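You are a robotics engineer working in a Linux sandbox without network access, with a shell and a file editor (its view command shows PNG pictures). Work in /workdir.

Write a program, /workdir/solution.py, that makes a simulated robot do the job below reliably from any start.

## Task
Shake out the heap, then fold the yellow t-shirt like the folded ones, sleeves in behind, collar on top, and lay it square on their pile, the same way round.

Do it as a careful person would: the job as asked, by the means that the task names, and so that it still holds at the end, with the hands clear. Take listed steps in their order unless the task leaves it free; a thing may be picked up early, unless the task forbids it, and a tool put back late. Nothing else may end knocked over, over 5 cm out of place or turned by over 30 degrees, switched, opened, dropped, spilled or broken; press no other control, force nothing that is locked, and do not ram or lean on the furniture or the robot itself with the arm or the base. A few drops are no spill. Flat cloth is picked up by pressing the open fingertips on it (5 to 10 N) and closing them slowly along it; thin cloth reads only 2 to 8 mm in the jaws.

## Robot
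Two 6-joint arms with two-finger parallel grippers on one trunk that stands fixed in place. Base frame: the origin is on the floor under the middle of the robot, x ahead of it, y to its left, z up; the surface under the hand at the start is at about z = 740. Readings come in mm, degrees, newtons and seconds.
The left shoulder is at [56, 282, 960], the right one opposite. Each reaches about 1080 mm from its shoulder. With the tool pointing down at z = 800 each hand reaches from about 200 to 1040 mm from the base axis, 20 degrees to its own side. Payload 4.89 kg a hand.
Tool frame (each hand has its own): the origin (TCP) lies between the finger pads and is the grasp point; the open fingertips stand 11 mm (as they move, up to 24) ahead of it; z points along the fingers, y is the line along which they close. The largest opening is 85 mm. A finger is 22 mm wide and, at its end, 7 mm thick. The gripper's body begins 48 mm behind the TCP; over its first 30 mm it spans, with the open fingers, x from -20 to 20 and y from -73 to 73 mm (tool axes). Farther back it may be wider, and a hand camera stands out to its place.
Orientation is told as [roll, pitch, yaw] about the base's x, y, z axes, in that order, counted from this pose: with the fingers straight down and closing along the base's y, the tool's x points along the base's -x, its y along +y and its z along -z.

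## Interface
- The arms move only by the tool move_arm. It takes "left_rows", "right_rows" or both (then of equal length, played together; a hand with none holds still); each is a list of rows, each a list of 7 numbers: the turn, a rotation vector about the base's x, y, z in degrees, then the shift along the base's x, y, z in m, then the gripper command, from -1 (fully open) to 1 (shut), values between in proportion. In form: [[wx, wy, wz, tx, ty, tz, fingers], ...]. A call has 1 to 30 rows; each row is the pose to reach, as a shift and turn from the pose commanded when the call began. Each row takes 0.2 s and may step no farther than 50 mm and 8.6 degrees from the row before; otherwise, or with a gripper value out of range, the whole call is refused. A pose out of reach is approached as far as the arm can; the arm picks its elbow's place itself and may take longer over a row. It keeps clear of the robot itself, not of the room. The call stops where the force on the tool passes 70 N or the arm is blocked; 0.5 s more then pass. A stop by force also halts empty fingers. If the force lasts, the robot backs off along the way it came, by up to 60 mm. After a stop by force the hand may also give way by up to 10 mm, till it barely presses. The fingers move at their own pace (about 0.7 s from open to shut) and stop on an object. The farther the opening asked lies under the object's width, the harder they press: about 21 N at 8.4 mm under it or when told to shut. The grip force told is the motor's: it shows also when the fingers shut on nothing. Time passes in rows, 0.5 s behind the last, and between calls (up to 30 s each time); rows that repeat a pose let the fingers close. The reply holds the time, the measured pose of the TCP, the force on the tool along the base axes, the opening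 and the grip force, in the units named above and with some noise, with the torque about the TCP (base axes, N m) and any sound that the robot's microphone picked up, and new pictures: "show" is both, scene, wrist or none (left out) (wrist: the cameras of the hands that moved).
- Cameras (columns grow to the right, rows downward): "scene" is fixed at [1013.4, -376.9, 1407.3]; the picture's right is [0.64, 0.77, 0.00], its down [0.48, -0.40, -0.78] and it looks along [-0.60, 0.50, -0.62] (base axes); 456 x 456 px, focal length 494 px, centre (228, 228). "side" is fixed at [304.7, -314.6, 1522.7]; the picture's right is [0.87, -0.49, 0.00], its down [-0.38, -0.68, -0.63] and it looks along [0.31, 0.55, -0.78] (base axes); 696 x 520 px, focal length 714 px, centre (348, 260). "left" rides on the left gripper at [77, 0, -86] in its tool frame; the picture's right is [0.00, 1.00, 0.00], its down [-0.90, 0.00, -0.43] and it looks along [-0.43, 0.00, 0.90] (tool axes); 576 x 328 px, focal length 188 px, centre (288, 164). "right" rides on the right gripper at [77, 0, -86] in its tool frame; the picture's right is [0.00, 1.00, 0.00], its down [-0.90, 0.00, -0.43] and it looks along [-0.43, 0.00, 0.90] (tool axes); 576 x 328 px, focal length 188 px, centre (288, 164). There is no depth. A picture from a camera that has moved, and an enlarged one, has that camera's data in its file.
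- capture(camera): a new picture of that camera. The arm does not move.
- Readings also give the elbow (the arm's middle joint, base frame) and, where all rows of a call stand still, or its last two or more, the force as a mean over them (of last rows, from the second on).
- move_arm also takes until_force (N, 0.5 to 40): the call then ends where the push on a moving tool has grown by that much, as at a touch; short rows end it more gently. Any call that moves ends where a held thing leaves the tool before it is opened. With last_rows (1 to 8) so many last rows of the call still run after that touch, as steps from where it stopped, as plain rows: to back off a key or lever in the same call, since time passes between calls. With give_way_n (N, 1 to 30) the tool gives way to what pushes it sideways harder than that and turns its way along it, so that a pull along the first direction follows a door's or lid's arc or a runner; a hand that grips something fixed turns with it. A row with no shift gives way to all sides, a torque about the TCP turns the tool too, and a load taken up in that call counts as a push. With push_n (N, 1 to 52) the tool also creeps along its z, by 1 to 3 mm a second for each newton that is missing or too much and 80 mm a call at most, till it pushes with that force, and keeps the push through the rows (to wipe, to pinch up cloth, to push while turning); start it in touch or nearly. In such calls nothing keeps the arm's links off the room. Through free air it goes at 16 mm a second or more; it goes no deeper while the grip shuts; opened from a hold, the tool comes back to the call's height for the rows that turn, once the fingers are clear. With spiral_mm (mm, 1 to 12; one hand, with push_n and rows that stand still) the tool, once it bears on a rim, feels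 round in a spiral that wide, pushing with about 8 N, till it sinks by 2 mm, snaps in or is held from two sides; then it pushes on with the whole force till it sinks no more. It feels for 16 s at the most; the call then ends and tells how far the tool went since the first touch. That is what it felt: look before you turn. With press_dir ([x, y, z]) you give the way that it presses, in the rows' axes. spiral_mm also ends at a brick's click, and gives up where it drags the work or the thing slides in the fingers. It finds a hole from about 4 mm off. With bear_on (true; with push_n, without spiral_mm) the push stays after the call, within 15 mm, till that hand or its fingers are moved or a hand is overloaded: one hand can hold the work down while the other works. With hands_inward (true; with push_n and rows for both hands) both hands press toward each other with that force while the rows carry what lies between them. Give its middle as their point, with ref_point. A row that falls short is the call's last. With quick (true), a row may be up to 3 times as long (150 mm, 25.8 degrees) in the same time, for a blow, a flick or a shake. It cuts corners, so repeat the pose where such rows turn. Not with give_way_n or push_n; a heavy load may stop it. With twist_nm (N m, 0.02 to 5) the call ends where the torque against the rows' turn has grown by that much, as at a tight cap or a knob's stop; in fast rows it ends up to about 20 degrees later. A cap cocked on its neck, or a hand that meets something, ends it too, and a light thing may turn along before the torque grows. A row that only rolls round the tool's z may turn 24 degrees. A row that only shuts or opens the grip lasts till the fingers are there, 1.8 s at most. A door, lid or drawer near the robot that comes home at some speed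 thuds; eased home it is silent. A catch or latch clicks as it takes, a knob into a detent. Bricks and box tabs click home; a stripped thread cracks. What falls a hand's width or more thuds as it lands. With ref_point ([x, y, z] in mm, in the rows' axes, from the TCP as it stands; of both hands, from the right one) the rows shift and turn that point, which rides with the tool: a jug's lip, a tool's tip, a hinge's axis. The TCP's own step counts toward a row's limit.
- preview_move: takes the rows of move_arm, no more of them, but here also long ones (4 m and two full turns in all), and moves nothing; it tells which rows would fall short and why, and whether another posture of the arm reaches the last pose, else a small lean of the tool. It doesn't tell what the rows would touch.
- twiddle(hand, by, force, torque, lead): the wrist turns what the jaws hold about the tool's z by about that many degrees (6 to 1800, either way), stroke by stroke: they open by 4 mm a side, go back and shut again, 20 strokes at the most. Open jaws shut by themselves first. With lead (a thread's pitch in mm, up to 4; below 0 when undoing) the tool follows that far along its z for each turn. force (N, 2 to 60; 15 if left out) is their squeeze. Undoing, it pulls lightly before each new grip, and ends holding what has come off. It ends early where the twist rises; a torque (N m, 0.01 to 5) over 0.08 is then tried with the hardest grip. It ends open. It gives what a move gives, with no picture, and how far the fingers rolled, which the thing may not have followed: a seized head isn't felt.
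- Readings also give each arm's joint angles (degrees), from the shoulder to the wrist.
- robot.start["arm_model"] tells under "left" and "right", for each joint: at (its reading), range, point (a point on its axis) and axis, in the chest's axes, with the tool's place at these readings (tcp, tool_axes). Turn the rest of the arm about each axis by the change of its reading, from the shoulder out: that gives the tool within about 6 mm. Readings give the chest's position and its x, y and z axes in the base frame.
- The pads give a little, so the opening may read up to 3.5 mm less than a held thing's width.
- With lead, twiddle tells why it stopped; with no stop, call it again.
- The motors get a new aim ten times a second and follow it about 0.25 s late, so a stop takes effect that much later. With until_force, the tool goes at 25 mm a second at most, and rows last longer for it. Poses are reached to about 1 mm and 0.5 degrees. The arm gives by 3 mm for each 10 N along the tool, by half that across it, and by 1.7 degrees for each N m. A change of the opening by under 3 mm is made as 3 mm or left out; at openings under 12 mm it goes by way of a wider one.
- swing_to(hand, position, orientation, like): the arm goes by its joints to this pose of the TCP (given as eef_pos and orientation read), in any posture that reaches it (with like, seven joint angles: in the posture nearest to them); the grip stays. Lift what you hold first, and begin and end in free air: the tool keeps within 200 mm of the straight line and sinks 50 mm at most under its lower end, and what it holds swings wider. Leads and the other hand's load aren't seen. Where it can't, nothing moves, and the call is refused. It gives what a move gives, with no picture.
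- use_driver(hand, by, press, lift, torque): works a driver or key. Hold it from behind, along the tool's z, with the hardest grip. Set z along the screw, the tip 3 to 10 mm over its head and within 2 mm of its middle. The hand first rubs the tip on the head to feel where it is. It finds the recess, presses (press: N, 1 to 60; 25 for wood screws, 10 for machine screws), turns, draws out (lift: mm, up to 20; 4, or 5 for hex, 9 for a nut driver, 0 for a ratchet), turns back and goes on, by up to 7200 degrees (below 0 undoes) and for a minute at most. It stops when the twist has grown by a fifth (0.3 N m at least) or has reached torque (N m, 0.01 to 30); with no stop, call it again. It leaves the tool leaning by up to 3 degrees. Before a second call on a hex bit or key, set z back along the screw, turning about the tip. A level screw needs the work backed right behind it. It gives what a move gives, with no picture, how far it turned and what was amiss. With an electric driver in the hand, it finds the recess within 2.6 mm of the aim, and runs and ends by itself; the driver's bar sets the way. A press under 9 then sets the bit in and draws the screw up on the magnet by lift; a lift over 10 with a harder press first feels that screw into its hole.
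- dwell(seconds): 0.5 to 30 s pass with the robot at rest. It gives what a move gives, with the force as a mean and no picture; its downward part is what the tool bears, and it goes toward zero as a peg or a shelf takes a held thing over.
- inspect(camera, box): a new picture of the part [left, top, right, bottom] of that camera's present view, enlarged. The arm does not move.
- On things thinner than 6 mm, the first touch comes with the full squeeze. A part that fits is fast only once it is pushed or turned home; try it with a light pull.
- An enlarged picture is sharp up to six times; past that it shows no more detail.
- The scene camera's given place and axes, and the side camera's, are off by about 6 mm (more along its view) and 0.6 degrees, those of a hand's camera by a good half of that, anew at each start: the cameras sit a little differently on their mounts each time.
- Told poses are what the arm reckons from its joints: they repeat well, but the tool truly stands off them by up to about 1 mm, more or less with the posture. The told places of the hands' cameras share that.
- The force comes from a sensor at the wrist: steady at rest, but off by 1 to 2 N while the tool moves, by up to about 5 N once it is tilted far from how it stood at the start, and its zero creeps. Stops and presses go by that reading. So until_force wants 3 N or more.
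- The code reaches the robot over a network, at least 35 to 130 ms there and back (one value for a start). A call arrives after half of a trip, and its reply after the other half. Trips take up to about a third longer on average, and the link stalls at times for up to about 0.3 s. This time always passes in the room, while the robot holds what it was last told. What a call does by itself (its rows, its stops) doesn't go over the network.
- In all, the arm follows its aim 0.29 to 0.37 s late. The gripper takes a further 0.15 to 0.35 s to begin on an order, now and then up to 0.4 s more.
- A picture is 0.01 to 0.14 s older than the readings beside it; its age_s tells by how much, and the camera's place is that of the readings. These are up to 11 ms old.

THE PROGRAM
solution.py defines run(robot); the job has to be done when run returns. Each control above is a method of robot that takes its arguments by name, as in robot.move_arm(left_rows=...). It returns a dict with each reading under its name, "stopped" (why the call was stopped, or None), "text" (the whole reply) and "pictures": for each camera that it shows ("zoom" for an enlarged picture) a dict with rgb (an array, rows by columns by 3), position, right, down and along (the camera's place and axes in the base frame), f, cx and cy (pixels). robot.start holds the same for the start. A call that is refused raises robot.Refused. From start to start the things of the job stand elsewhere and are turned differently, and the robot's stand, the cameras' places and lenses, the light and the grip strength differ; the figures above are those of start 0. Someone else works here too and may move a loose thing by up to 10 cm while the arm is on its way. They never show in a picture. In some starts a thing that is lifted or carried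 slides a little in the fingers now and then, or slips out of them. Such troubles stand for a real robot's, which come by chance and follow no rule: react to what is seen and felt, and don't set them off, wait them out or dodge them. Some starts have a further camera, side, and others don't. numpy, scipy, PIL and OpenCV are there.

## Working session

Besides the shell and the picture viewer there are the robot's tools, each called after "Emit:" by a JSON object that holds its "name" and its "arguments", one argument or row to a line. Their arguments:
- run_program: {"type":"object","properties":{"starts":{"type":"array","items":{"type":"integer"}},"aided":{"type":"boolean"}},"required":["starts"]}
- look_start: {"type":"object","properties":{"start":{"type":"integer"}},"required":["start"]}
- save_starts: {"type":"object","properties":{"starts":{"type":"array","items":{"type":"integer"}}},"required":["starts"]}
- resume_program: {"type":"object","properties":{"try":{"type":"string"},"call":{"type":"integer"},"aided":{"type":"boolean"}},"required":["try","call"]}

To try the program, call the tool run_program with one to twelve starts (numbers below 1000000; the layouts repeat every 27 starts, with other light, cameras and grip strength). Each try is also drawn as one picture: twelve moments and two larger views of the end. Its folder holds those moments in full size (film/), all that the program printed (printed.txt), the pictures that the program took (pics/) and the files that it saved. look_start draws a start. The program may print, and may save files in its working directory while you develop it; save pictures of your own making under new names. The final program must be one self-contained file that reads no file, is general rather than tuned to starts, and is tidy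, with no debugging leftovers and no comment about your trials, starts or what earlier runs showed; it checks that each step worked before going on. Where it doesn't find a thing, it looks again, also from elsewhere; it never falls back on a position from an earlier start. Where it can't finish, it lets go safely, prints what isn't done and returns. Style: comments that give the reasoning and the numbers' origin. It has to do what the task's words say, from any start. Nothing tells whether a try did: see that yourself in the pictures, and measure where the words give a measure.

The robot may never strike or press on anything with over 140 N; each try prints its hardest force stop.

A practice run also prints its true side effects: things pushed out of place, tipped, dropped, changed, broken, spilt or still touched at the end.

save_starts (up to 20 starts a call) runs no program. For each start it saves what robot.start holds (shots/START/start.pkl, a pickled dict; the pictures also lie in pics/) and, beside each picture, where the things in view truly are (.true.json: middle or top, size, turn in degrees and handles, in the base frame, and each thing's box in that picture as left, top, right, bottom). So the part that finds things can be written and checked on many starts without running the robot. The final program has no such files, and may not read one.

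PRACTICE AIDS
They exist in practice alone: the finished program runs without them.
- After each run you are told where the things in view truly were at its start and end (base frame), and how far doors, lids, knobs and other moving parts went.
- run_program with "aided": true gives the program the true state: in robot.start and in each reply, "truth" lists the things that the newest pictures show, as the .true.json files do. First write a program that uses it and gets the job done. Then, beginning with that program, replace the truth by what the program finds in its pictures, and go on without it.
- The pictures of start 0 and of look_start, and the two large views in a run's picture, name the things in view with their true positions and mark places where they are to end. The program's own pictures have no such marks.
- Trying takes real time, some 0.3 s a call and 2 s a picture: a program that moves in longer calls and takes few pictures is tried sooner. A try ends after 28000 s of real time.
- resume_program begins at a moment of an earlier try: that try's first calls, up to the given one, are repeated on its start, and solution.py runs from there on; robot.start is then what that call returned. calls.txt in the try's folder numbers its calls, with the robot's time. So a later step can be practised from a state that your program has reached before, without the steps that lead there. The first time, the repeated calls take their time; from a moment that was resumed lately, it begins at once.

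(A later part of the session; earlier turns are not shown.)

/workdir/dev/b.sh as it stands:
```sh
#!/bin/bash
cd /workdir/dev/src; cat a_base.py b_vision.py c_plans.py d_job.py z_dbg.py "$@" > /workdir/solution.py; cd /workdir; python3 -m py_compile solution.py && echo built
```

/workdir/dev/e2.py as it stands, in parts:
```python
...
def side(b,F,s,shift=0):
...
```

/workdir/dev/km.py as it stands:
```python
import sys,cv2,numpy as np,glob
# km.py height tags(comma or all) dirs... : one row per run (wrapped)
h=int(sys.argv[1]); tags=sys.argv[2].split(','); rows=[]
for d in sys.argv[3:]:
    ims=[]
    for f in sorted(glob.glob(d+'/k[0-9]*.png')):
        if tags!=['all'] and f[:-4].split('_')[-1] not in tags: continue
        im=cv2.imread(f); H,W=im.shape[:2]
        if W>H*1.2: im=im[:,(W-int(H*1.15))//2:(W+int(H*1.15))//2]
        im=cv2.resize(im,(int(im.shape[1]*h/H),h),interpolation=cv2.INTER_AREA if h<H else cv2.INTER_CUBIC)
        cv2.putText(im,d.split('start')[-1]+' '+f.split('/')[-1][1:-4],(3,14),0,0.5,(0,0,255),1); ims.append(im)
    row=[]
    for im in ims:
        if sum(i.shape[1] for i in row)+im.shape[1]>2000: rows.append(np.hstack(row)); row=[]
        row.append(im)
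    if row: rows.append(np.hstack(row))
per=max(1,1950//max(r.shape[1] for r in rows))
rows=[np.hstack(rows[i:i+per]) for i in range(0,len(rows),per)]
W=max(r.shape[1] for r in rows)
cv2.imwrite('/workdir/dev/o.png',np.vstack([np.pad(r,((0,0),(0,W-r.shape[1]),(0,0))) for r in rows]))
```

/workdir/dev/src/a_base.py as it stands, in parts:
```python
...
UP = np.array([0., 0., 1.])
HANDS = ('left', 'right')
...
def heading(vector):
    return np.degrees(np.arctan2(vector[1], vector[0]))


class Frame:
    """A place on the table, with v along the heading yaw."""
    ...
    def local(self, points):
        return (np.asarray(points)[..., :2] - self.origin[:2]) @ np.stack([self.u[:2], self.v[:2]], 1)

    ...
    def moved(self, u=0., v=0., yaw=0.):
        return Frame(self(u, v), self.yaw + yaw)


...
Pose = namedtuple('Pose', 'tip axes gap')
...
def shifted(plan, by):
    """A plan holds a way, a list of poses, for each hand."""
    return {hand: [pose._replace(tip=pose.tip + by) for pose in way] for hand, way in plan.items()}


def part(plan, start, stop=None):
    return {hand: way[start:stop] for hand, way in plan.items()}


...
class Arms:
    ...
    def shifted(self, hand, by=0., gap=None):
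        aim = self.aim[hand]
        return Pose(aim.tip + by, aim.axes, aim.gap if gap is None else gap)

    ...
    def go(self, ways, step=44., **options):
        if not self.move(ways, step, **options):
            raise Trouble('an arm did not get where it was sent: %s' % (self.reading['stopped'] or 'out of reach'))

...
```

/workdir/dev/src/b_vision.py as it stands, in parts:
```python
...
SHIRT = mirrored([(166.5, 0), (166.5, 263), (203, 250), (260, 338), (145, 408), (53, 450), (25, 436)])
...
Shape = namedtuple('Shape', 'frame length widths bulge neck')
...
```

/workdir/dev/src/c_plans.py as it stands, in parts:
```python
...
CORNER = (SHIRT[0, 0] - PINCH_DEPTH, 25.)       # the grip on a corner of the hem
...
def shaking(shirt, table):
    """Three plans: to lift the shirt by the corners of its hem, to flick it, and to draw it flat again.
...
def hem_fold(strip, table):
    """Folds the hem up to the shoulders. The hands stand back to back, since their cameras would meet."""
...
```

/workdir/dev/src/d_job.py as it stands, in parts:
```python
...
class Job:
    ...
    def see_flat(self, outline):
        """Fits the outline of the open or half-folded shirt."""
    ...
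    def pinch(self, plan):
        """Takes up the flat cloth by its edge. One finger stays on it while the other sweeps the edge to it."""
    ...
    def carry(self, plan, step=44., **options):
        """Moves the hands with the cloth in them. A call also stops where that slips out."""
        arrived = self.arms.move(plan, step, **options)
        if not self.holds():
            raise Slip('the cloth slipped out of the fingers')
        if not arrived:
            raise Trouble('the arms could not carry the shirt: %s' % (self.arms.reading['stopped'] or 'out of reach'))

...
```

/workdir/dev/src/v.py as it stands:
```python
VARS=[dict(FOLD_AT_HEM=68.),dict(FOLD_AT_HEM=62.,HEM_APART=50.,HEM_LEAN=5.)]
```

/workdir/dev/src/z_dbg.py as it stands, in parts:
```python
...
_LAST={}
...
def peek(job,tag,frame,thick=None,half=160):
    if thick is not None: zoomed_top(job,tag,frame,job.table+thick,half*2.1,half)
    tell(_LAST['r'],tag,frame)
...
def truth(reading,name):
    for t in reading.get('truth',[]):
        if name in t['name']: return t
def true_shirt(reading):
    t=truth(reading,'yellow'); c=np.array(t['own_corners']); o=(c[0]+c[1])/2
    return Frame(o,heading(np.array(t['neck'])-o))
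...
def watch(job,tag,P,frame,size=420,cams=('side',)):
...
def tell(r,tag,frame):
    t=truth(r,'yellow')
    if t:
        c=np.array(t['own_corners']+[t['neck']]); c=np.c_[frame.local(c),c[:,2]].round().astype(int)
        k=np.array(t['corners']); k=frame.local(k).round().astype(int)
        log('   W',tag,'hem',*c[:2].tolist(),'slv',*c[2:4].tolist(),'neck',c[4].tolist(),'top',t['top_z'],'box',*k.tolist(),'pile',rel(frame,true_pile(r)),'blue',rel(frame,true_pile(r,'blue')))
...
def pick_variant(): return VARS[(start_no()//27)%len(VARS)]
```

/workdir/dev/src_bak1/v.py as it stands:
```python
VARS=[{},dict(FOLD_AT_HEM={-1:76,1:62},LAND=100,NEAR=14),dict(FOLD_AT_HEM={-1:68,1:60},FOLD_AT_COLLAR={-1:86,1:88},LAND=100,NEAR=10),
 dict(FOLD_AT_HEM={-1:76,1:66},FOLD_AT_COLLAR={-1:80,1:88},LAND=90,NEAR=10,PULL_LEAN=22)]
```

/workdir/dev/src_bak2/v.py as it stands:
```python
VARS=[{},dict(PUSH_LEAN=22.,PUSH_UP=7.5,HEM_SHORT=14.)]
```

View /workdir/dev/o.png

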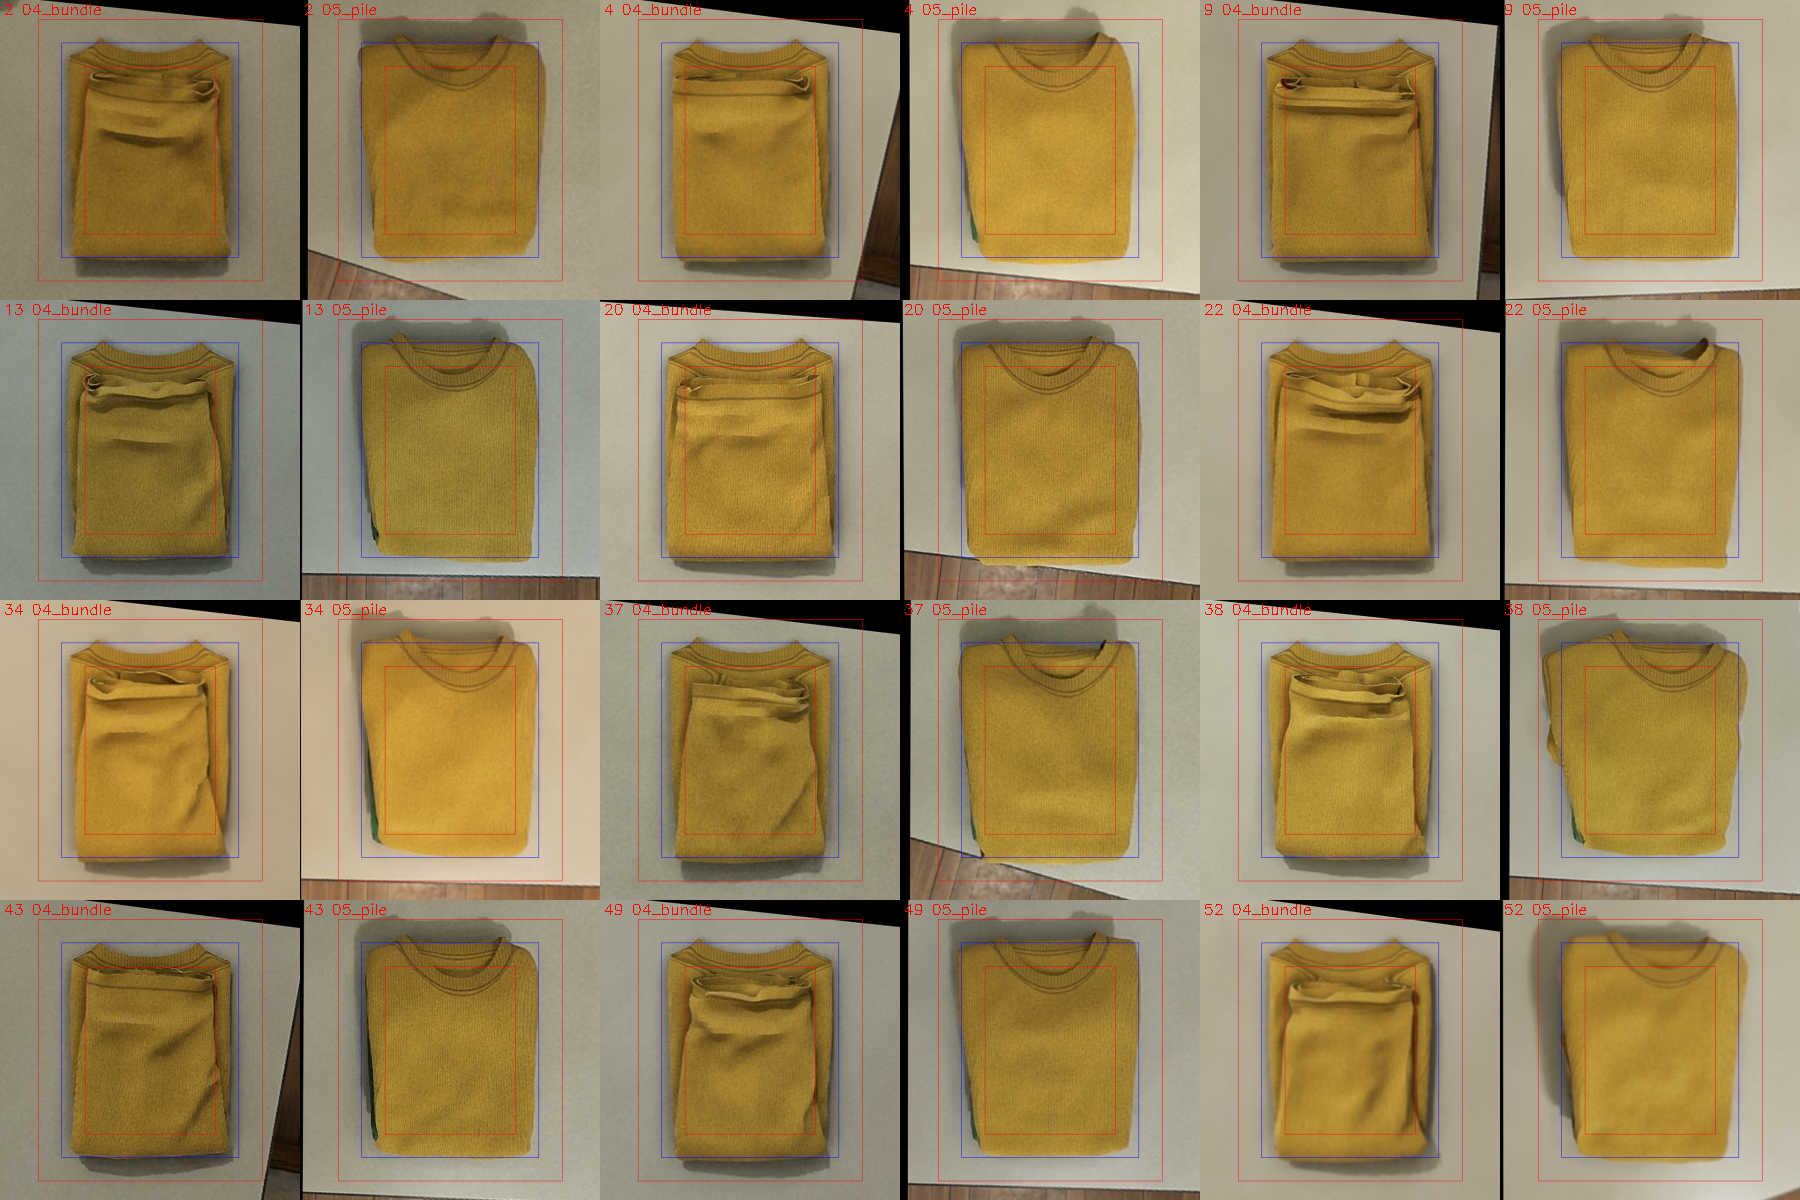

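```bash
cd /workdir; grep -B3 -A8 "hem drag" runs/037_start13/log.txt | cut -c1-230; sed -n '50,60p' runs/037_start13/calls.txt; cd dev/src; cat > t13.py <<'E'
def main(robot):
    self=Job(robot); arms=self.arms
    a,b=arms.aim['left'].tip,arms.aim['right'].tip
    F=Frame((a+b)/2,heading(b-a)+90); P=(a+b)/2
    watch(self,'held',P,F,260,('scene','side'))
    def mv(by,gap,n=1): arms.go({h:[arms.shifted(h,by,gap)]*n for h in HANDS},step=14)
    mv(0.,23,4); watch(self,'open',P,F,260,('scene','side'))
    mv(15*F.v+UP,23); watch(self,'f15',P,F,260,('scene','side'))
    mv(15*F.v+UP,23); watch(self,'f30',P,F,260,('scene','side'))
    mv(9*F.v+46*UP,23); watch(self,'up',P,F,260,('scene','side'))
E
../b.sh v.py t13.py
```

```text
  [ 489r 100.9s] n=4 ok=True  | l tip [430.4 329.9 950. ] miss 0.4 F [ 1.5 -0.6  0.2] g 85.1/0.0 sf -450 | r tip [ 561.4   41.1 1023.2] miss 0.4 F [-0.4  0.1  0.2] g 85.1/0.1 sf -153
# shape (frame=F(419.2,-127.5,46.7) length=439.83 widths=[139.4 182.8] bulge=1.81 neck=12.53)
   W sleeves hem [-12, -312, 772] [1, -306, 749] slv [44, 27, 750] [-49, 22, 759] neck [6, 107, 742] top 777.0 box [-76, 108] [-66, -316] [70, -318] [88, 101] pile none blue none
# hem drag 0.00
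# depth 31.59
# depth 31.54
  [ 494r 104.3s] n=12 ok=True  | l tip [381.2 -80.5 795.8] miss 0.1 F [ 1.4 -0.5  0.1] g 44.5/0.0 sf -310 | r tip [ 468.6 -162.6  796. ] miss 0.3 F [ 0.  -0.4  0.6] g 44.5/0.1 sf -153
# unmoved 1.00
  [ 500r 105.7s] n=3 ok=True  | l tip [380.9 -80.5 749. ] miss 0.2 F [ 0.9 -0.9  0.6] g 44.5/0.0 sf -316 | r tip [ 468.5 -162.9  749.1] miss 0.3 F [-0.3  0.   0.7] g 44.5/0.2 sf -430
  [ 529r 108.8s] n=12 ok=True {'push_n': 6, 'press_dir': [0, 0, -1]} | l tip [396.8 -65.1 743.8] miss 5.2 F [ 0.2 -1.7  4.5] g 2.9/25.7 sf -321 | r tip [ 483.5 -146.4  743.2] miss 5.7 F [-2.2 -1.3  6.8] g 2.3/24.9 sf -413
  [ 575r 113.3s] n=19 ok=True  | l tip [625.5 184.3 762.9] miss 2.2 F [ 1.1 -1.1  0.7] g 2.9/25.3 sf -297 | r tip [713.1 101.2 763.5] miss 1.4 F [0.2 0.4 1. ] g 2.3/26.1 sf -75
  [ 609r 116.7s] n=11 ok=True  | l tip [651.5 213.1 810.3] miss 2.7 F [ 0.5 -0.1 -0.7] g 22.9/0.0 sf -276 | r tip [739.8 129.5 810.5] miss 2.0 F [-0.4 -0.5  0. ] g 23.2/0.0 sf -30
50 100.9 s move_arm
51 100.9 s capture
52 101.0 s inspect
53 104.3 s move_arm
54 104.4 s capture
55 105.7 s move_arm
56 108.8 s move_arm
57 113.3 s move_arm
58 116.7 s move_arm
59 120.4 s move_arm
60 120.4 s capture
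built
```

Emit:
{"name": "resume_program", "arguments": {
  "try": "runs/037_start13",
  "call": 57,
  "aided": true
}}

```text
start 13: the program ran to its end; ended at 120 s after 24 calls; force stops 0; side effects: none; picture: runs/038_start13/film.png
truly, at the start (base frame, mm): yellow t-shirt middle [623.0, 27.0, 742.0], its own corners (two of the hem, then the upper outer ends) [[599.0, -258.0, 742.0], [346.0, -42.0, 742.0], [505.0, 278.0, 743.0], [889.0, -50.0, 743.0]], the middle of its top edge [754.0, 181.0, 742.0], 100% lying open; folded green t-shirt middle [837.0, -404.0, 771.0], turned -48.0 degrees; folded blue t-shirt middle [852.0, -406.0, 750.0], turned -51.0 degrees
truly, at the end (base frame, mm): yellow t-shirt middle [633.0, 97.0, 754.0], its own corners (two of the hem, then the upper outer ends) [[734.0, 104.0, 753.0], [687.0, 161.0, 748.0], [692.0, 96.0, 745.0], [620.0, 160.0, 751.0]], the middle of its top edge [717.0, 179.0, 742.0], 26% lying open
```

```bash
cd /workdir; ls runs | tail -1; python3 dev/km.py 380 all runs/038_start13; grep " W " runs/038_start13/log.txt | cut -c1-80
```

```text
038_start13
   W held hem [74, 18, 751] [-5, 26, 767] slv [49, -18, 744] [-48, -21, 747] nec
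   W open hem [74, 16, 752] [-4, 28, 761] slv [49, -18, 744] [-48, -21, 750] nec
   W f15 hem [74, 16, 753] [-2, 29, 753] slv [49, -18, 745] [-48, -21, 749] neck
   W f30 hem [74, 16, 753] [0, 25, 747] slv [49, -18, 745] [-48, -21, 750] neck 
   W up hem [74, 16, 753] [0, 25, 748] slv [49, -18, 745] [-48, -21, 751] neck [
```

View /workdir/dev/o.png

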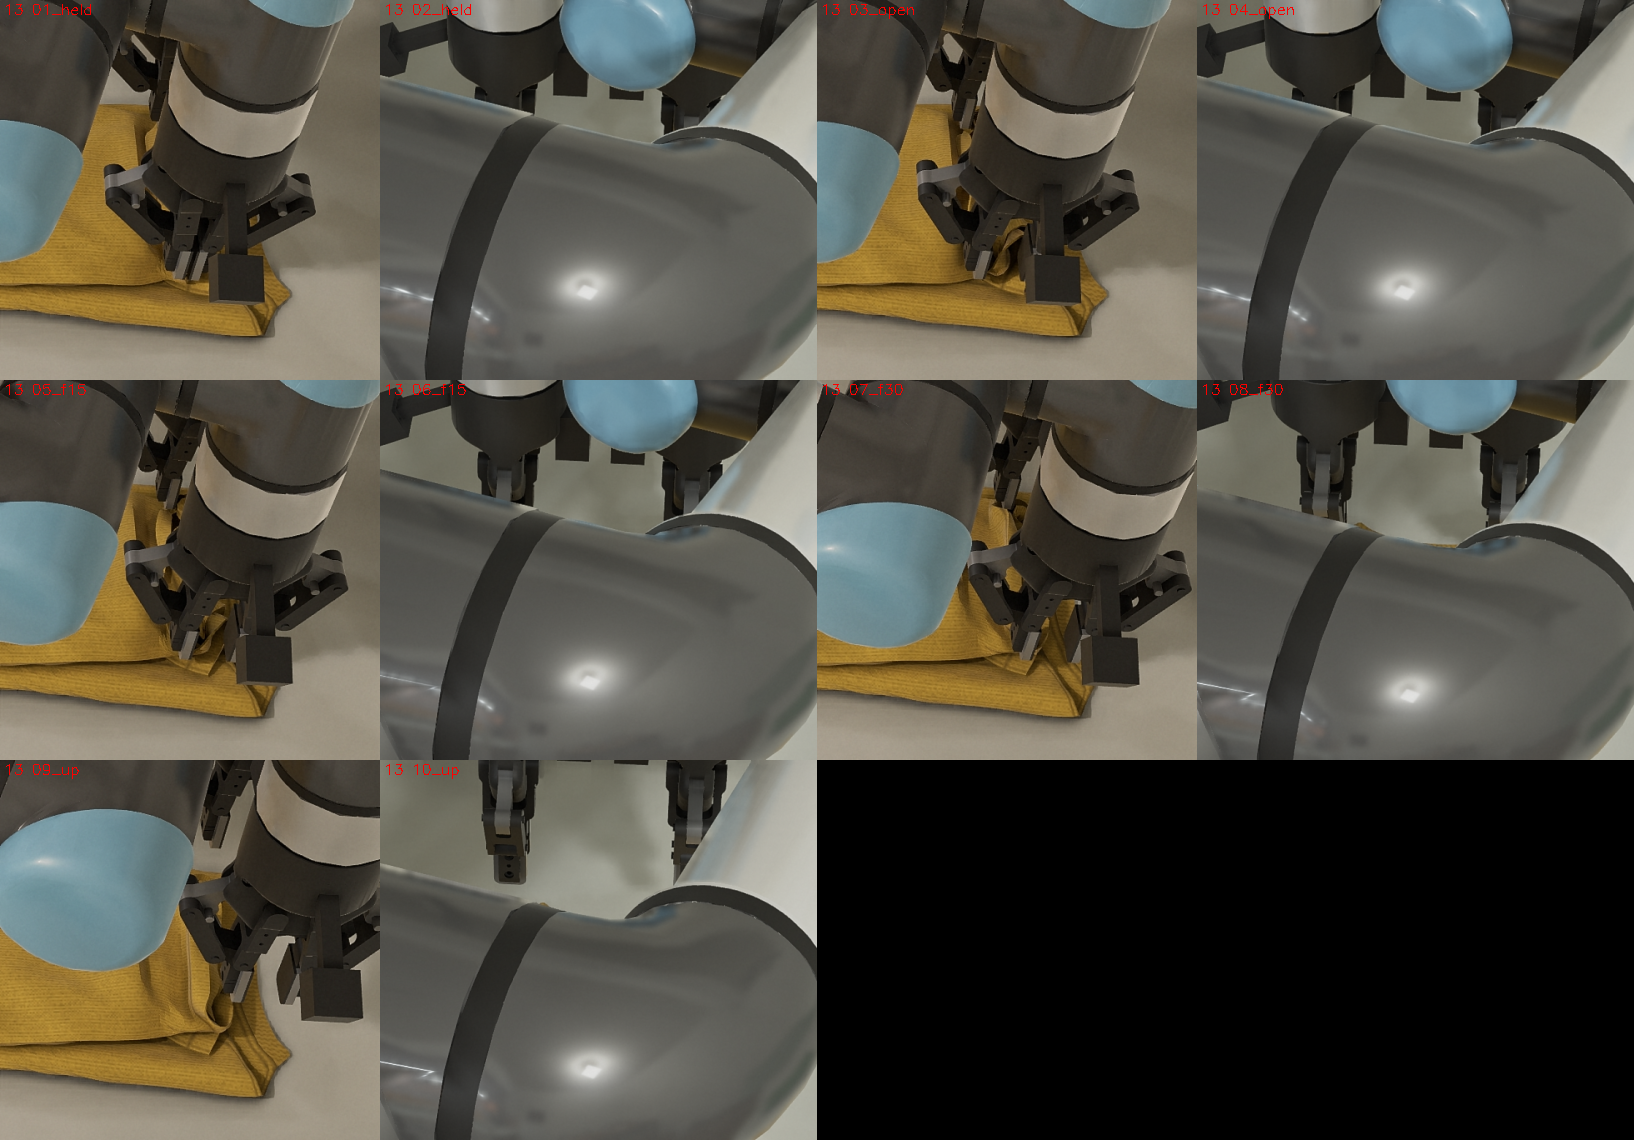

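```bash
cd /workdir/dev/src; cat > t13.py <<'E'
def wz(self,tag,hand,F):
    r=self.robot.capture(camera=hand)
    z=self.robot.inspect(camera=hand,box=[188,100,388,300])['pictures']['zoom']
    _LAST['n']=_LAST.get('n',0)+1
    cv2.imwrite(f"k{_LAST['n']:02d}_{tag}.png",z['rgb'][:,:,::-1]); tell(r,tag,F)
def main(robot):
    self=Job(robot); arms=self.arms; self.table=740.
    F=Frame((419.2,-127.5),46.7); plan=hem_fold(Shape(F,439.8,None,0,0),740.)
    wz(self,'held','right',F); watch(self,'held',F(0,30,750),F,260,('scene',))
    for a,b in ((1,3),(3,5),(5,8),(8,12),(12,16)):
        self.carry(part(plan,a,b)); P=(plan['left'][b-1].tip+plan['right'][b-1].tip)/2
        wz(self,'c%d'%b,'right',F); watch(self,'c%d'%b,P-20*UP,F,260,('scene',))
E
../b.sh v.py t13.py
```

```text
built
```

Emit:
{"name": "resume_program", "arguments": {
  "try": "runs/037_start13",
  "call": 56,
  "aided": true
}}

```text
start 13: the program ran to its end; ended at 117 s after 29 calls; force stops 0; side effects: kid tee is still touched; picture: runs/039_start13/film.png
truly, at the start (base frame, mm): yellow t-shirt middle [623.0, 27.0, 742.0], its own corners (two of the hem, then the upper outer ends) [[599.0, -258.0, 742.0], [346.0, -42.0, 742.0], [505.0, 278.0, 743.0], [889.0, -50.0, 743.0]], the middle of its top edge [754.0, 181.0, 742.0], 100% lying open; folded green t-shirt middle [837.0, -404.0, 771.0], turned -48.0 degrees; folded blue t-shirt middle [852.0, -406.0, 750.0], turned -51.0 degrees
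truly, at the end (base frame, mm): yellow t-shirt middle [626.0, 90.0, 763.0], its own corners (two of the hem, then the upper outer ends) [[717.0, 96.0, 811.0], [656.0, 135.0, 834.0], [690.0, 96.0, 750.0], [618.0, 155.0, 759.0]], the middle of its top edge [717.0, 179.0, 742.0], 27% lying open
```

```bash
cd /workdir; cp runs/037_start13/k03_sleeves.png runs/039_start13/k00_sleeves.png; python3 dev/km.py 320 all runs/039_start13; grep " W " runs/039_start13/log.txt | cut -c1-60 | uniq
```

```text
   W held hem [-6, 12, 769] [4, 21, 754] slv [44, 347, 750] 
   W c3 hem [-9, 39, 809] [3, 35, 786] slv [44, 347, 750] [-
   W c5 hem [1, 98, 840] [4, 72, 824] slv [44, 347, 750] [-4
   W c8 hem [38, 184, 850] [1, 142, 863] slv [43, 348, 750] 
   W c8 hem [38, 184, 851] [1, 142, 864] slv [43, 348, 750] 
   W c12 hem [62, 284, 851] [-5, 259, 872] slv [44, 348, 750
   W c12 hem [62, 283, 851] [-4, 259, 872] slv [44, 348, 750
   W c16 hem [63, 367, 810] [-8, 353, 834] slv [44, 348, 750
   W c16 hem [63, 367, 811] [-8, 353, 834] slv [44, 348, 750
```

View /workdir/dev/o.png

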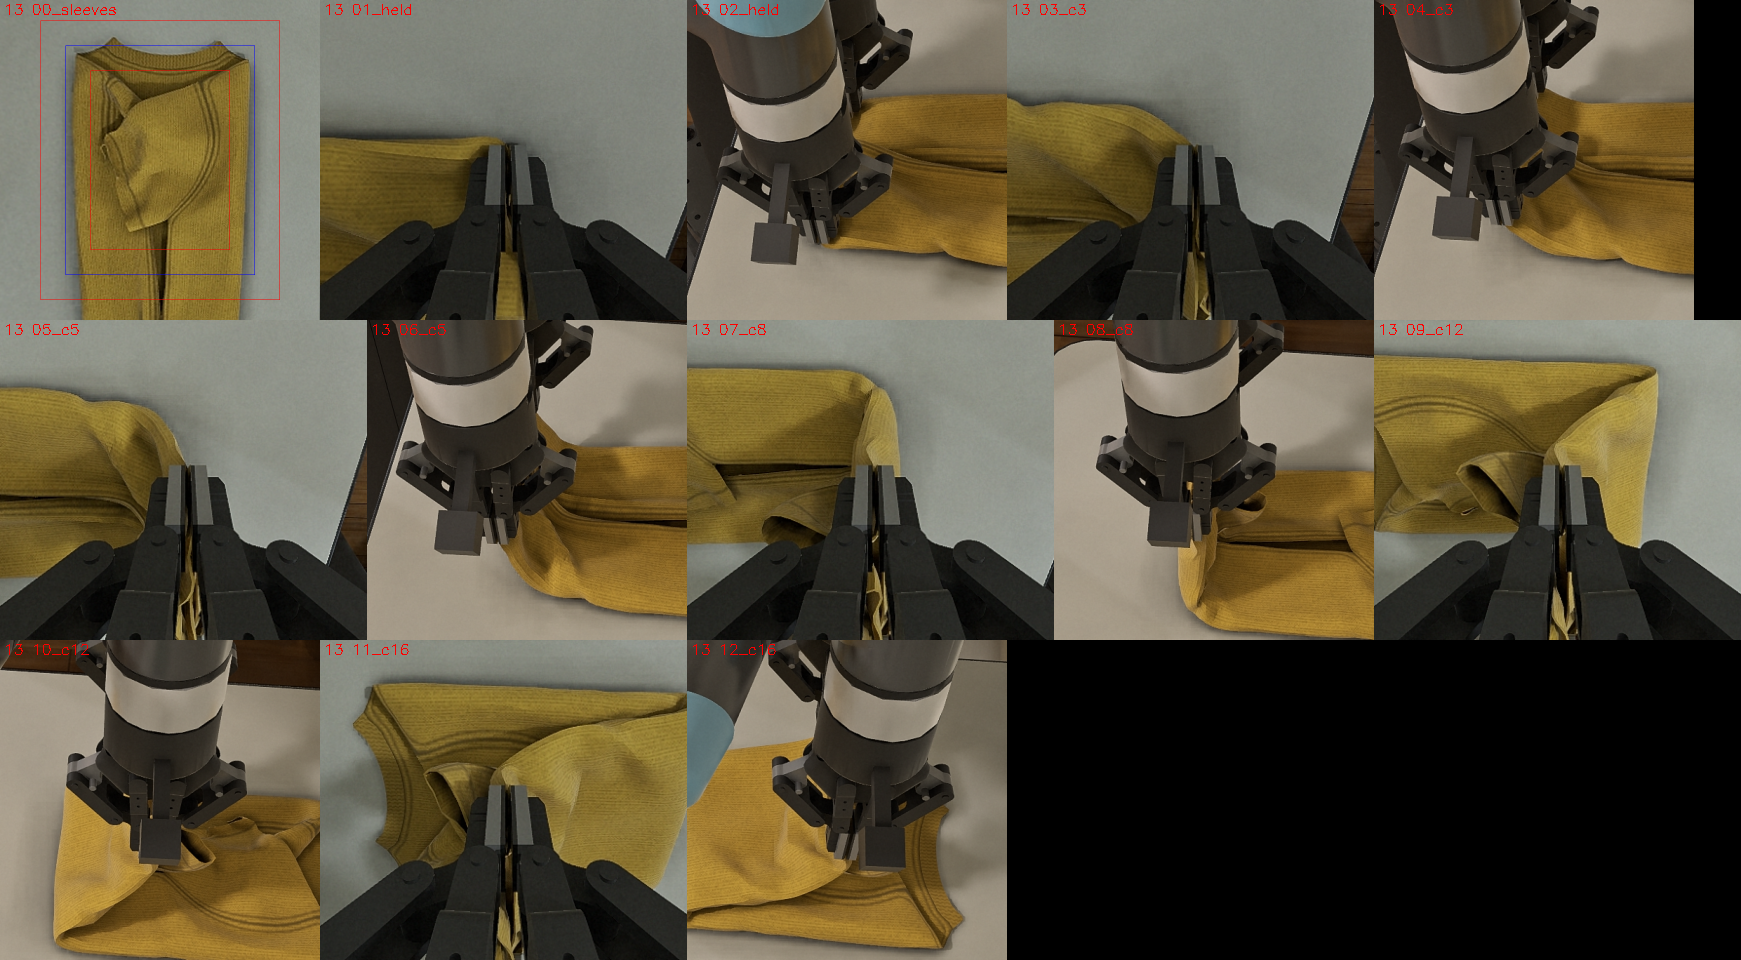

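```bash
cd /workdir; for d in runs/037_start* runs/035_start*; do echo "$(basename $d) $(grep ' W flat' $d/log.txt | cut -c11-48) drag $(grep '# drag' $d/log.txt | cut -c8-11) d $(grep '# depth' $d/log.txt | cut -c9-10 | tr '\n' ' ') $(grep ' W half' $d/log.txt | cut -c14-45) g $(grep "push_n': 6" $d/log.txt | grep -o ' g [0-9.]*' | tr -d '\ng')"; done
```

```text
037_start13 hem [160, -220, 743] [-144, -221, 746] drag 45.0 d 34 34 20 38 32 37 31 31   [76, -223, 743] [-76, -212, 759 g   3.2  6.5  3.2  4.3  3.2  5.2  2.9  2.3
037_start2 hem [146, -218, 742] [-161, -222, 745] drag 40.0 d 33 34 30 39 31 37 35 32   [79, -219, 745] [-73, -214, 752 g   3.6  3.3  5.3  4.0  3.3  2.6  3.6  3.3
037_start20 hem [156, -221, 743] [-160, -222, 744] drag 35.0 d 34 33 28 39 32 38 36 30   [83, -220, 742] [-81, -210, 770 g   6.4  6.7  3.5  4.3  3.2  3.5  4.1  3.2
037_start22 hem [160, -219, 744] [-161, -221, 747] drag 65.0 d 33 34 28 38 34 39 33 32   [83, -219, 744] [-71, -217, 757 g   3.7  3.7  3.3  3.7  5.9  3.3  6.3  4.1
037_start34 hem [162, -220, 743] [-147, -220, 747] drag 70.0 d 34 34 19 37 32 37 31 30   [75, -221, 742] [-70, -213, 757 g   3.2  6.0  3.2  3.2  3.2  3.7  2.8  6.4
037_start37 hem [161, -222, 742] [-150, -217, 742] drag 45.0 d 34 34 24 38 34 38 34 30   [79, -221, 742] [-74, -209, 761 g   6.0  5.6  3.6  3.2  5.6  4.8  2.4  3.2
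037_start38 hem [162, -220, 744] [-147, -223, 750] drag 65.0 d 34 34 21 38 33 38 32 30   [75, -221, 744] [-65, -213, 757 g   3.1  3.6  3.1  3.6  2.9  2.9  3.1  3.1
037_start4 hem [146, -221, 752] [-169, -220, 742] drag 135. d 34 34 32 38 24 38 29 35   [61, -220, 752] [-93, -213, 762 g   2.7  1.9  3.0  4.2  2.3  3.0  3.4  3.0
037_start43 hem [162, -221, 742] [-160, -222, 742] drag 145. d 34 34 28 40 33 38 36 30   [85, -221, 742] [-74, -216, 757 g   3.7  5.5  3.3  4.4  4.4  4.8  3.7  3.0
037_start49 hem [163, -222, 742] [-145, -219, 742] drag 60.0 d 34 34 22 38 34 39 33 31   [82, -223, 742] [-68, -211, 760 g   3.6  3.2  3.2  2.8  3.2  4.0  2.8  3.2
037_start52 hem [161, -220, 746] [-160, -222, 742] drag 95.0 d 33 33 26 36 32 37 38 30   [83, -220, 742] [-61, -218, 756 g   5.1  5.5  3.2  2.9  4.0  2.9  2.9  6.5
037_start9 hem [161, -221, 746] [-161, -221, 742] drag 145. d 34 34 28 38 33 38 34 32   [81, -221, 745] [-73, -215, 756 g   3.6  3.6  2.7  4.8  6.3  4.8  5.7  2.7
035_start0 hem [146, -222, 742] [-145, -221, 744] drag 60.0 d 33 33 20 37 30 37 35 34   [82, -224, 742] [-88, -214, 761 g   2.9  3.2  3.6  3.6  3.2  3.6  3.2  7.6
035_start1 hem [165, -220, 742] [-151, -222, 742] drag 55.0 d 34 34 24 37 33 37 36 35   [84, -222, 742] [-87, -218, 756 g   3.7  4.1  3.7  3.3  3.3  4.4  5.9  3.3
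035_start12 hem [163, -221, 742] [-147, -225, 744] drag 125. d 33 33 24 37 32 38 32 32   [91, -223, 742] [-97, -213, 759 g   2.9  3.2  3.2  4.0  5.1  3.5  5.6  4.0
035_start14 hem [161, -220, 745] [-149, -222, 750] drag 80.0 d 33 33 22 37 33 38 33 34   [82, -221, 745] [-82, -217, 759 g   3.2  3.8  3.2  4.5  3.5  3.2  7.7  6.4
035_start15 hem [159, -223, 746] [-162, -221, 743] drag 145. d 34 34 28 38 34 39 31 36   [82, -223, 744] [-87, -217, 761 g   3.2  3.5  3.2  3.2  4.1  3.2  3.5  3.5
035_start18 hem [161, -221, 742] [-146, -219, 742] drag 135. d 34 34 23 37 33 37 34 35   [84, -222, 742] [-88, -212, 756 g   6.1  6.1  5.2  3.2  3.2  3.5  6.1  6.4
035_start22 hem [158, -219, 745] [-162, -221, 742] drag 65.0 d 33 33 28 38 33 38 31 34   [83, -219, 745] [-87, -218, 760 g   3.7  3.7  3.3  3.7  6.7  3.3  3.0  3.3
035_start25 hem [160, -223, 745] [-165, -222, 742] drag 95.0 d 34 34 30 38 33 38 35 38   [81, -224, 745] [-87, -219, 758 g   2.7  3.6  2.7  3.2  3.6  3.2  3.6  6.5
035_start3 hem [161, -224, 743] [-159, -225, 742] drag 70.0 d 33 33 27 37 33 38 34 30   [84, -223, 742] [-85, -221, 755 g   3.6  4.8  3.6  4.1  4.3  3.1  3.6  4.8
035_start5 hem [158, -220, 742] [-152, -217, 748] drag 55.0 d 34 34 26 38 32 38 37 32   [84, -220, 742] [-87, -214, 752 g   3.6  3.6  3.2  2.8  2.8  3.2  3.2  3.2
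035_start6 hem [160, -221, 742] [-160, -226, 745] drag 110. d 33 33 28 37 32 37 37 35   [85, -221, 742] [-91, -221, 758 g   5.9  3.7  4.0  3.1  3.7  4.3  4.0  4.0
035_start8 hem [156, -223, 743] [-162, -218, 748] drag 105. d 33 33 28 37 31 38 35 30   [78, -224, 743] [-92, -213, 757 g   5.6  6.4  2.8  3.2  6.0  3.6  3.6  3.6
```

```bash
cd /workdir; python3 - <<'E'
import cv2,glob,numpy as np
ims=[]
for d in ['037_start13','037_start4','037_start34','037_start9','035_start0','035_start22']:
    im=cv2.imread(glob.glob(f'runs/{d}/k*_flat.png')[0]); im=cv2.resize(im,(600,600),interpolation=cv2.INTER_AREA)[60:560]
    cv2.putText(im,d,(3,14),0,0.5,(0,0,255),1); ims.append(im)
cv2.imwrite('dev/o.png',np.vstack([np.hstack(ims[:3]),np.hstack(ims[3:])]))
E
for d in runs/034_start*; do echo "$(head -1 $d/log.txt | cut -c5-) $(grep ' W flat' $d/log.txt | cut -c11-90)"; done
```

```text
{'p': 'side', 'h': 230, 'k': 0.95, 'rel': 20, 'st': 4, 'fl': 'v'} hem [157, -233, 745] [-158, -236, 742] slv [-247, 109, 742] [257, 104, 741] neck
{'p': 'side', 'h': 230, 'k': 0.95, 'rel': 8, 'st': 4, 'fl': 'd'} hem [157, -230, 746] [-164, -235, 744] slv [-257, 108, 742] [248, 113, 742] neck
{'p': 'side', 'h': 230, 'k': 0.95, 'rel': 14, 'st': 10, 'fl': 'v'} hem [150, -233, 745] [-151, -234, 752] slv [-251, 101, 742] [251, 106, 742] neck
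{'p': 'hem', 'h': 230, 'k': 0.95, 'rel': 20, 'st': 4, 'fl': 'v'} hem [162, -233, 744] [-156, -237, 750] slv [-254, 106, 742] [249, 108, 742] neck
{'p': 'side', 'h': 200, 'k': 1.0, 'rel': 8, 'st': 8, 'fl': 'd'} hem [157, -231, 745] [-168, -234, 742] slv [-257, 108, 742] [247, 109, 742] neck
{'p': 'side', 'h': 230, 'k': 0.95, 'rel': 8, 'st': 4, 'fl': 'v'} hem [161, -229, 742] [-157, -230, 743] slv [-246, 114, 742] [258, 111, 742] neck
{'p': 'hem', 'h': 230, 'k': 0.95, 'rel': 8, 'st': 4, 'fl': 'v'} hem [157, -226, 743] [-156, -234, 742] slv [-257, 109, 742] [247, 111, 742] neck
{'p': 'side', 'h': 280, 'k': 0.95, 'rel': 8, 'st': 4, 'fl': 'v'} hem [161, -235, 744] [-144, -231, 742] slv [-250, 107, 741] [252, 103, 741] neck
```

View /workdir/dev/o.png

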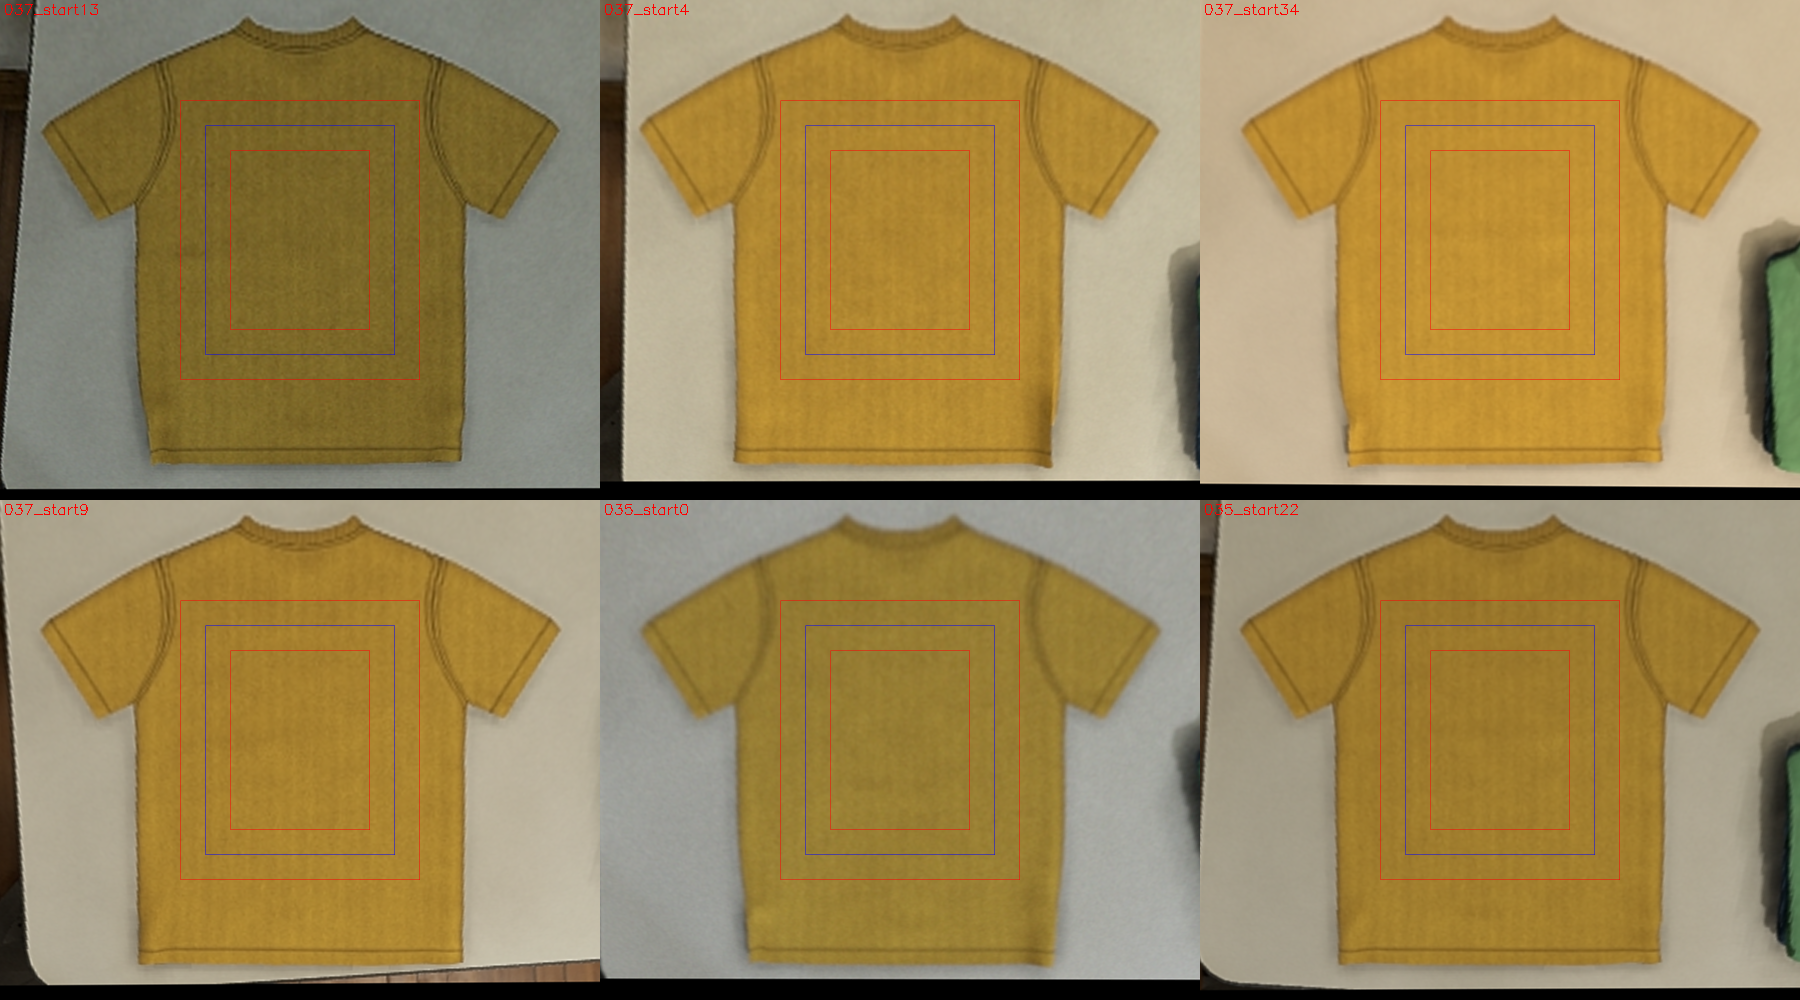

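```bash
cd /workdir/dev/src; cat > t14.py <<'E'
VARS=[dict(z=3,n=0),dict(z=5,n=0),dict(z=4,n=2),dict(z=4,n=4),dict(z=4,n=2,CORNER=(132.5,60.)),dict(z=4,n=2,gap=16)]
def main(robot):
    self=Job(robot); V=pick_variant(); arms=self.arms; self.shirt=true_shirt(robot.start).moved(v=225)
    for i in range(3):
        S=self.see_flat(SHIRT).frame
        if i: peek(self,'flat',self.shirt,2,300); t=truth(_LAST['r'],'yellow'); c=S.local(np.array(t['own_corners'])[:2]); print(c[:,0].round(),end=' ')
        lift,flick,spread=shaking(S,self.table)
        self.pinch(lift); self.carry(part(lift,1)); self.carry(flick,step=140,quick=True); self.carry(part(spread,0,-3),step=35)
        g=V.get('gap',30.); side={'left':-1,'right':1}
        P=lambda out,z:{h:Pose(np.r_[(spread[h][-4].tip+out*side[h]*S.u)[:2],740+z],spread[h][0].axes,g) for h in HANDS}
        W=lambda L:{h:[p[h] for p in L] for h in HANDS}
        arms.go(W([P(0,8)]*3+[P(0,V['z'])]),step=14)
        o=dict(push_n=V['n'],press_dir=[0,0,-1]) if V['n'] else {}
        arms.go(W([P(0,V['z']),P(50,V['z'])]),step=8,**o)
        arms.go(W([P(55,50)]),step=25)
    S=self.see_flat(SHIRT).frame
    peek(self,'flat',self.shirt,2,300); t=truth(_LAST['r'],'yellow'); c=S.local(np.array(t['own_corners'])[:2]); print(c[:,0].round(),V)
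E
../b.sh t14.py
```

```text
built
```

Emit:
{"name": "run_program", "arguments": {
  "starts": [0,27,54,81,108,135],
  "aided": true
}}

```text
start 0: the program ran to its end; ended at 92 s after 47 calls; force stops 0; side effects: none; picture: runs/040_start0/film.png
truly, at the start (base frame, mm): yellow t-shirt middle [579.0, -50.0, 742.0], its own corners (two of the hem, then the upper outer ends) [[529.0, -331.0, 742.0], [297.0, -92.0, 742.0], [486.0, 211.0, 743.0], [837.0, -151.0, 743.0]], the middle of its top edge [725.0, 91.0, 742.0], 100% lying open; folded green t-shirt middle [764.0, -405.0, 771.0], turned -34.0 degrees; folded blue t-shirt middle [773.0, -395.0, 750.0], turned -37.0 degrees
truly, at the end (base frame, mm): yellow t-shirt middle [578.0, -115.0, 742.0], its own corners (two of the hem, then the upper outer ends) [[588.0, -395.0, 742.0], [325.0, -210.0, 740.0], [432.0, 120.0, 742.0], [843.0, -165.0, 741.0]], the middle of its top edge [691.0, 54.0, 742.0], 100% lying open
[ 165. -156.] [ 167. -149.] [ 167. -154.] {'z': 3, 'n': 0}

start 27: the program ran to its end; ended at 88 s after 45 calls; force stops 0; side effects: none; picture: runs/040_start27/film.png
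truly, at the start (base frame, mm): yellow t-shirt middle [579.0, -50.0, 742.0], its own corners (two of the hem, then the upper outer ends) [[529.0, -331.0, 742.0], [297.0, -92.0, 742.0], [486.0, 211.0, 743.0], [837.0, -151.0, 743.0]], the middle of its top edge [725.0, 91.0, 742.0], 100% lying open; folded green t-shirt middle [763.0, -405.0, 771.0], turned -34.0 degrees
truly, at the end (base frame, mm): yellow t-shirt middle [563.0, -81.0, 742.0], its own corners (two of the hem, then the upper outer ends) [[529.0, -352.0, 742.0], [313.0, -157.0, 741.0], [448.0, 170.0, 742.0], [824.0, -164.0, 741.0]], the middle of its top edge [696.0, 71.0, 742.0], 100% lying open
[ 160. -165.] [ 152. -140.] [ 151. -140.] {'z': 5, 'n': 0}

start 54: the program ran to its end; ended at 95 s after 47 calls; force stops 0; side effects: none; picture: runs/040_start54/film.png
truly, at the start (base frame, mm): yellow t-shirt middle [579.0, -50.0, 742.0], its own corners (two of the hem, then the upper outer ends) [[529.0, -331.0, 742.0], [297.0, -92.0, 742.0], [486.0, 211.0, 743.0], [837.0, -151.0, 743.0]], the middle of its top edge [725.0, 91.0, 742.0], 100% lying open; folded green t-shirt middle [763.0, -405.0, 771.0], turned -34.0 degrees; folded blue t-shirt middle [772.0, -395.0, 750.0], turned -37.0 degrees
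truly, at the end (base frame, mm): yellow t-shirt middle [524.0, -56.0, 742.0], its own corners (two of the hem, then the upper outer ends) [[424.0, -311.0, 749.0], [256.0, -64.0, 743.0], [469.0, 210.0, 741.0], [761.0, -197.0, 742.0]], the middle of its top edge [689.0, 60.0, 742.0], 100% lying open
[ 138. -153.] [ 136. -152.] [ 146. -152.] {'z': 4, 'n': 2}

start 81: the program ran to its end; ended at 92 s after 47 calls; force stops 0; side effects: none; picture: runs/040_start81/film.png
truly, at the start (base frame, mm): yellow t-shirt middle [579.0, -50.0, 742.0], its own corners (two of the hem, then the upper outer ends) [[529.0, -331.0, 742.0], [297.0, -92.0, 742.0], [486.0, 211.0, 743.0], [837.0, -151.0, 743.0]], the middle of its top edge [725.0, 91.0, 742.0], 100% lying open; folded green t-shirt middle [763.0, -405.0, 771.0], turned -34.0 degrees; folded blue t-shirt middle [772.0, -395.0, 750.0], turned -37.0 degrees
truly, at the end (base frame, mm): yellow t-shirt middle [577.0, -102.0, 742.0], its own corners (two of the hem, then the upper outer ends) [[579.0, -381.0, 742.0], [329.0, -211.0, 750.0], [431.0, 131.0, 741.0], [842.0, -154.0, 741.0]], the middle of its top edge [690.0, 65.0, 742.0], 100% lying open
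[ 168. -131.] [ 170. -149.] [ 167. -136.] {'z': 4, 'n': 4}

start 108: the program ran to its end; ended at 94 s after 47 calls; force stops 0; side effects: none; picture: runs/040_start108/film.png
truly, at the start (base frame, mm): yellow t-shirt middle [579.0, -50.0, 742.0], its own corners (two of the hem, then the upper outer ends) [[529.0, -331.0, 742.0], [297.0, -92.0, 742.0], [486.0, 211.0, 743.0], [837.0, -151.0, 743.0]], the middle of its top edge [725.0, 91.0, 742.0], 100% lying open; folded green t-shirt middle [764.0, -405.0, 771.0], turned -34.0 degrees; folded blue t-shirt middle [773.0, -395.0, 750.0], turned -37.0 degrees
truly, at the end (base frame, mm): yellow t-shirt middle [555.0, -84.0, 742.0], its own corners (two of the hem, then the upper outer ends) [[502.0, -345.0, 753.0], [286.0, -130.0, 742.0], [453.0, 168.0, 741.0], [812.0, -180.0, 741.0]], the middle of its top edge [696.0, 60.0, 742.0], 100% lying open
[ 167. -130.] [ 166. -129.] [ 144. -161.] {'z': 4, 'n': 2, 'CORNER': (132.5, 60.0)}

start 135: the program ran to its end; ended at 95 s after 47 calls; force stops 0; side effects: none; picture: runs/040_start135/film.png
truly, at the start (base frame, mm): yellow t-shirt middle [579.0, -50.0, 742.0], its own corners (two of the hem, then the upper outer ends) [[529.0, -331.0, 742.0], [297.0, -92.0, 742.0], [486.0, 211.0, 743.0], [837.0, -151.0, 743.0]], the middle of its top edge [725.0, 91.0, 742.0], 100% lying open; folded green t-shirt middle [763.0, -405.0, 771.0], turned -34.0 degrees; folded blue t-shirt middle [772.0, -395.0, 750.0], turned -37.0 degrees
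truly, at the end (base frame, mm): yellow t-shirt middle [582.0, -133.0, 742.0], its own corners (two of the hem, then the upper outer ends) [[609.0, -411.0, 744.0], [351.0, -241.0, 709.0], [420.0, 90.0, 741.0], [850.0, -163.0, 741.0]], the middle of its top edge [683.0, 43.0, 742.0], 100% lying open
[ 167. -153.] [ 166. -154.] [ 168. -140.] {'z': 4, 'n': 2, 'gap': 16}
```

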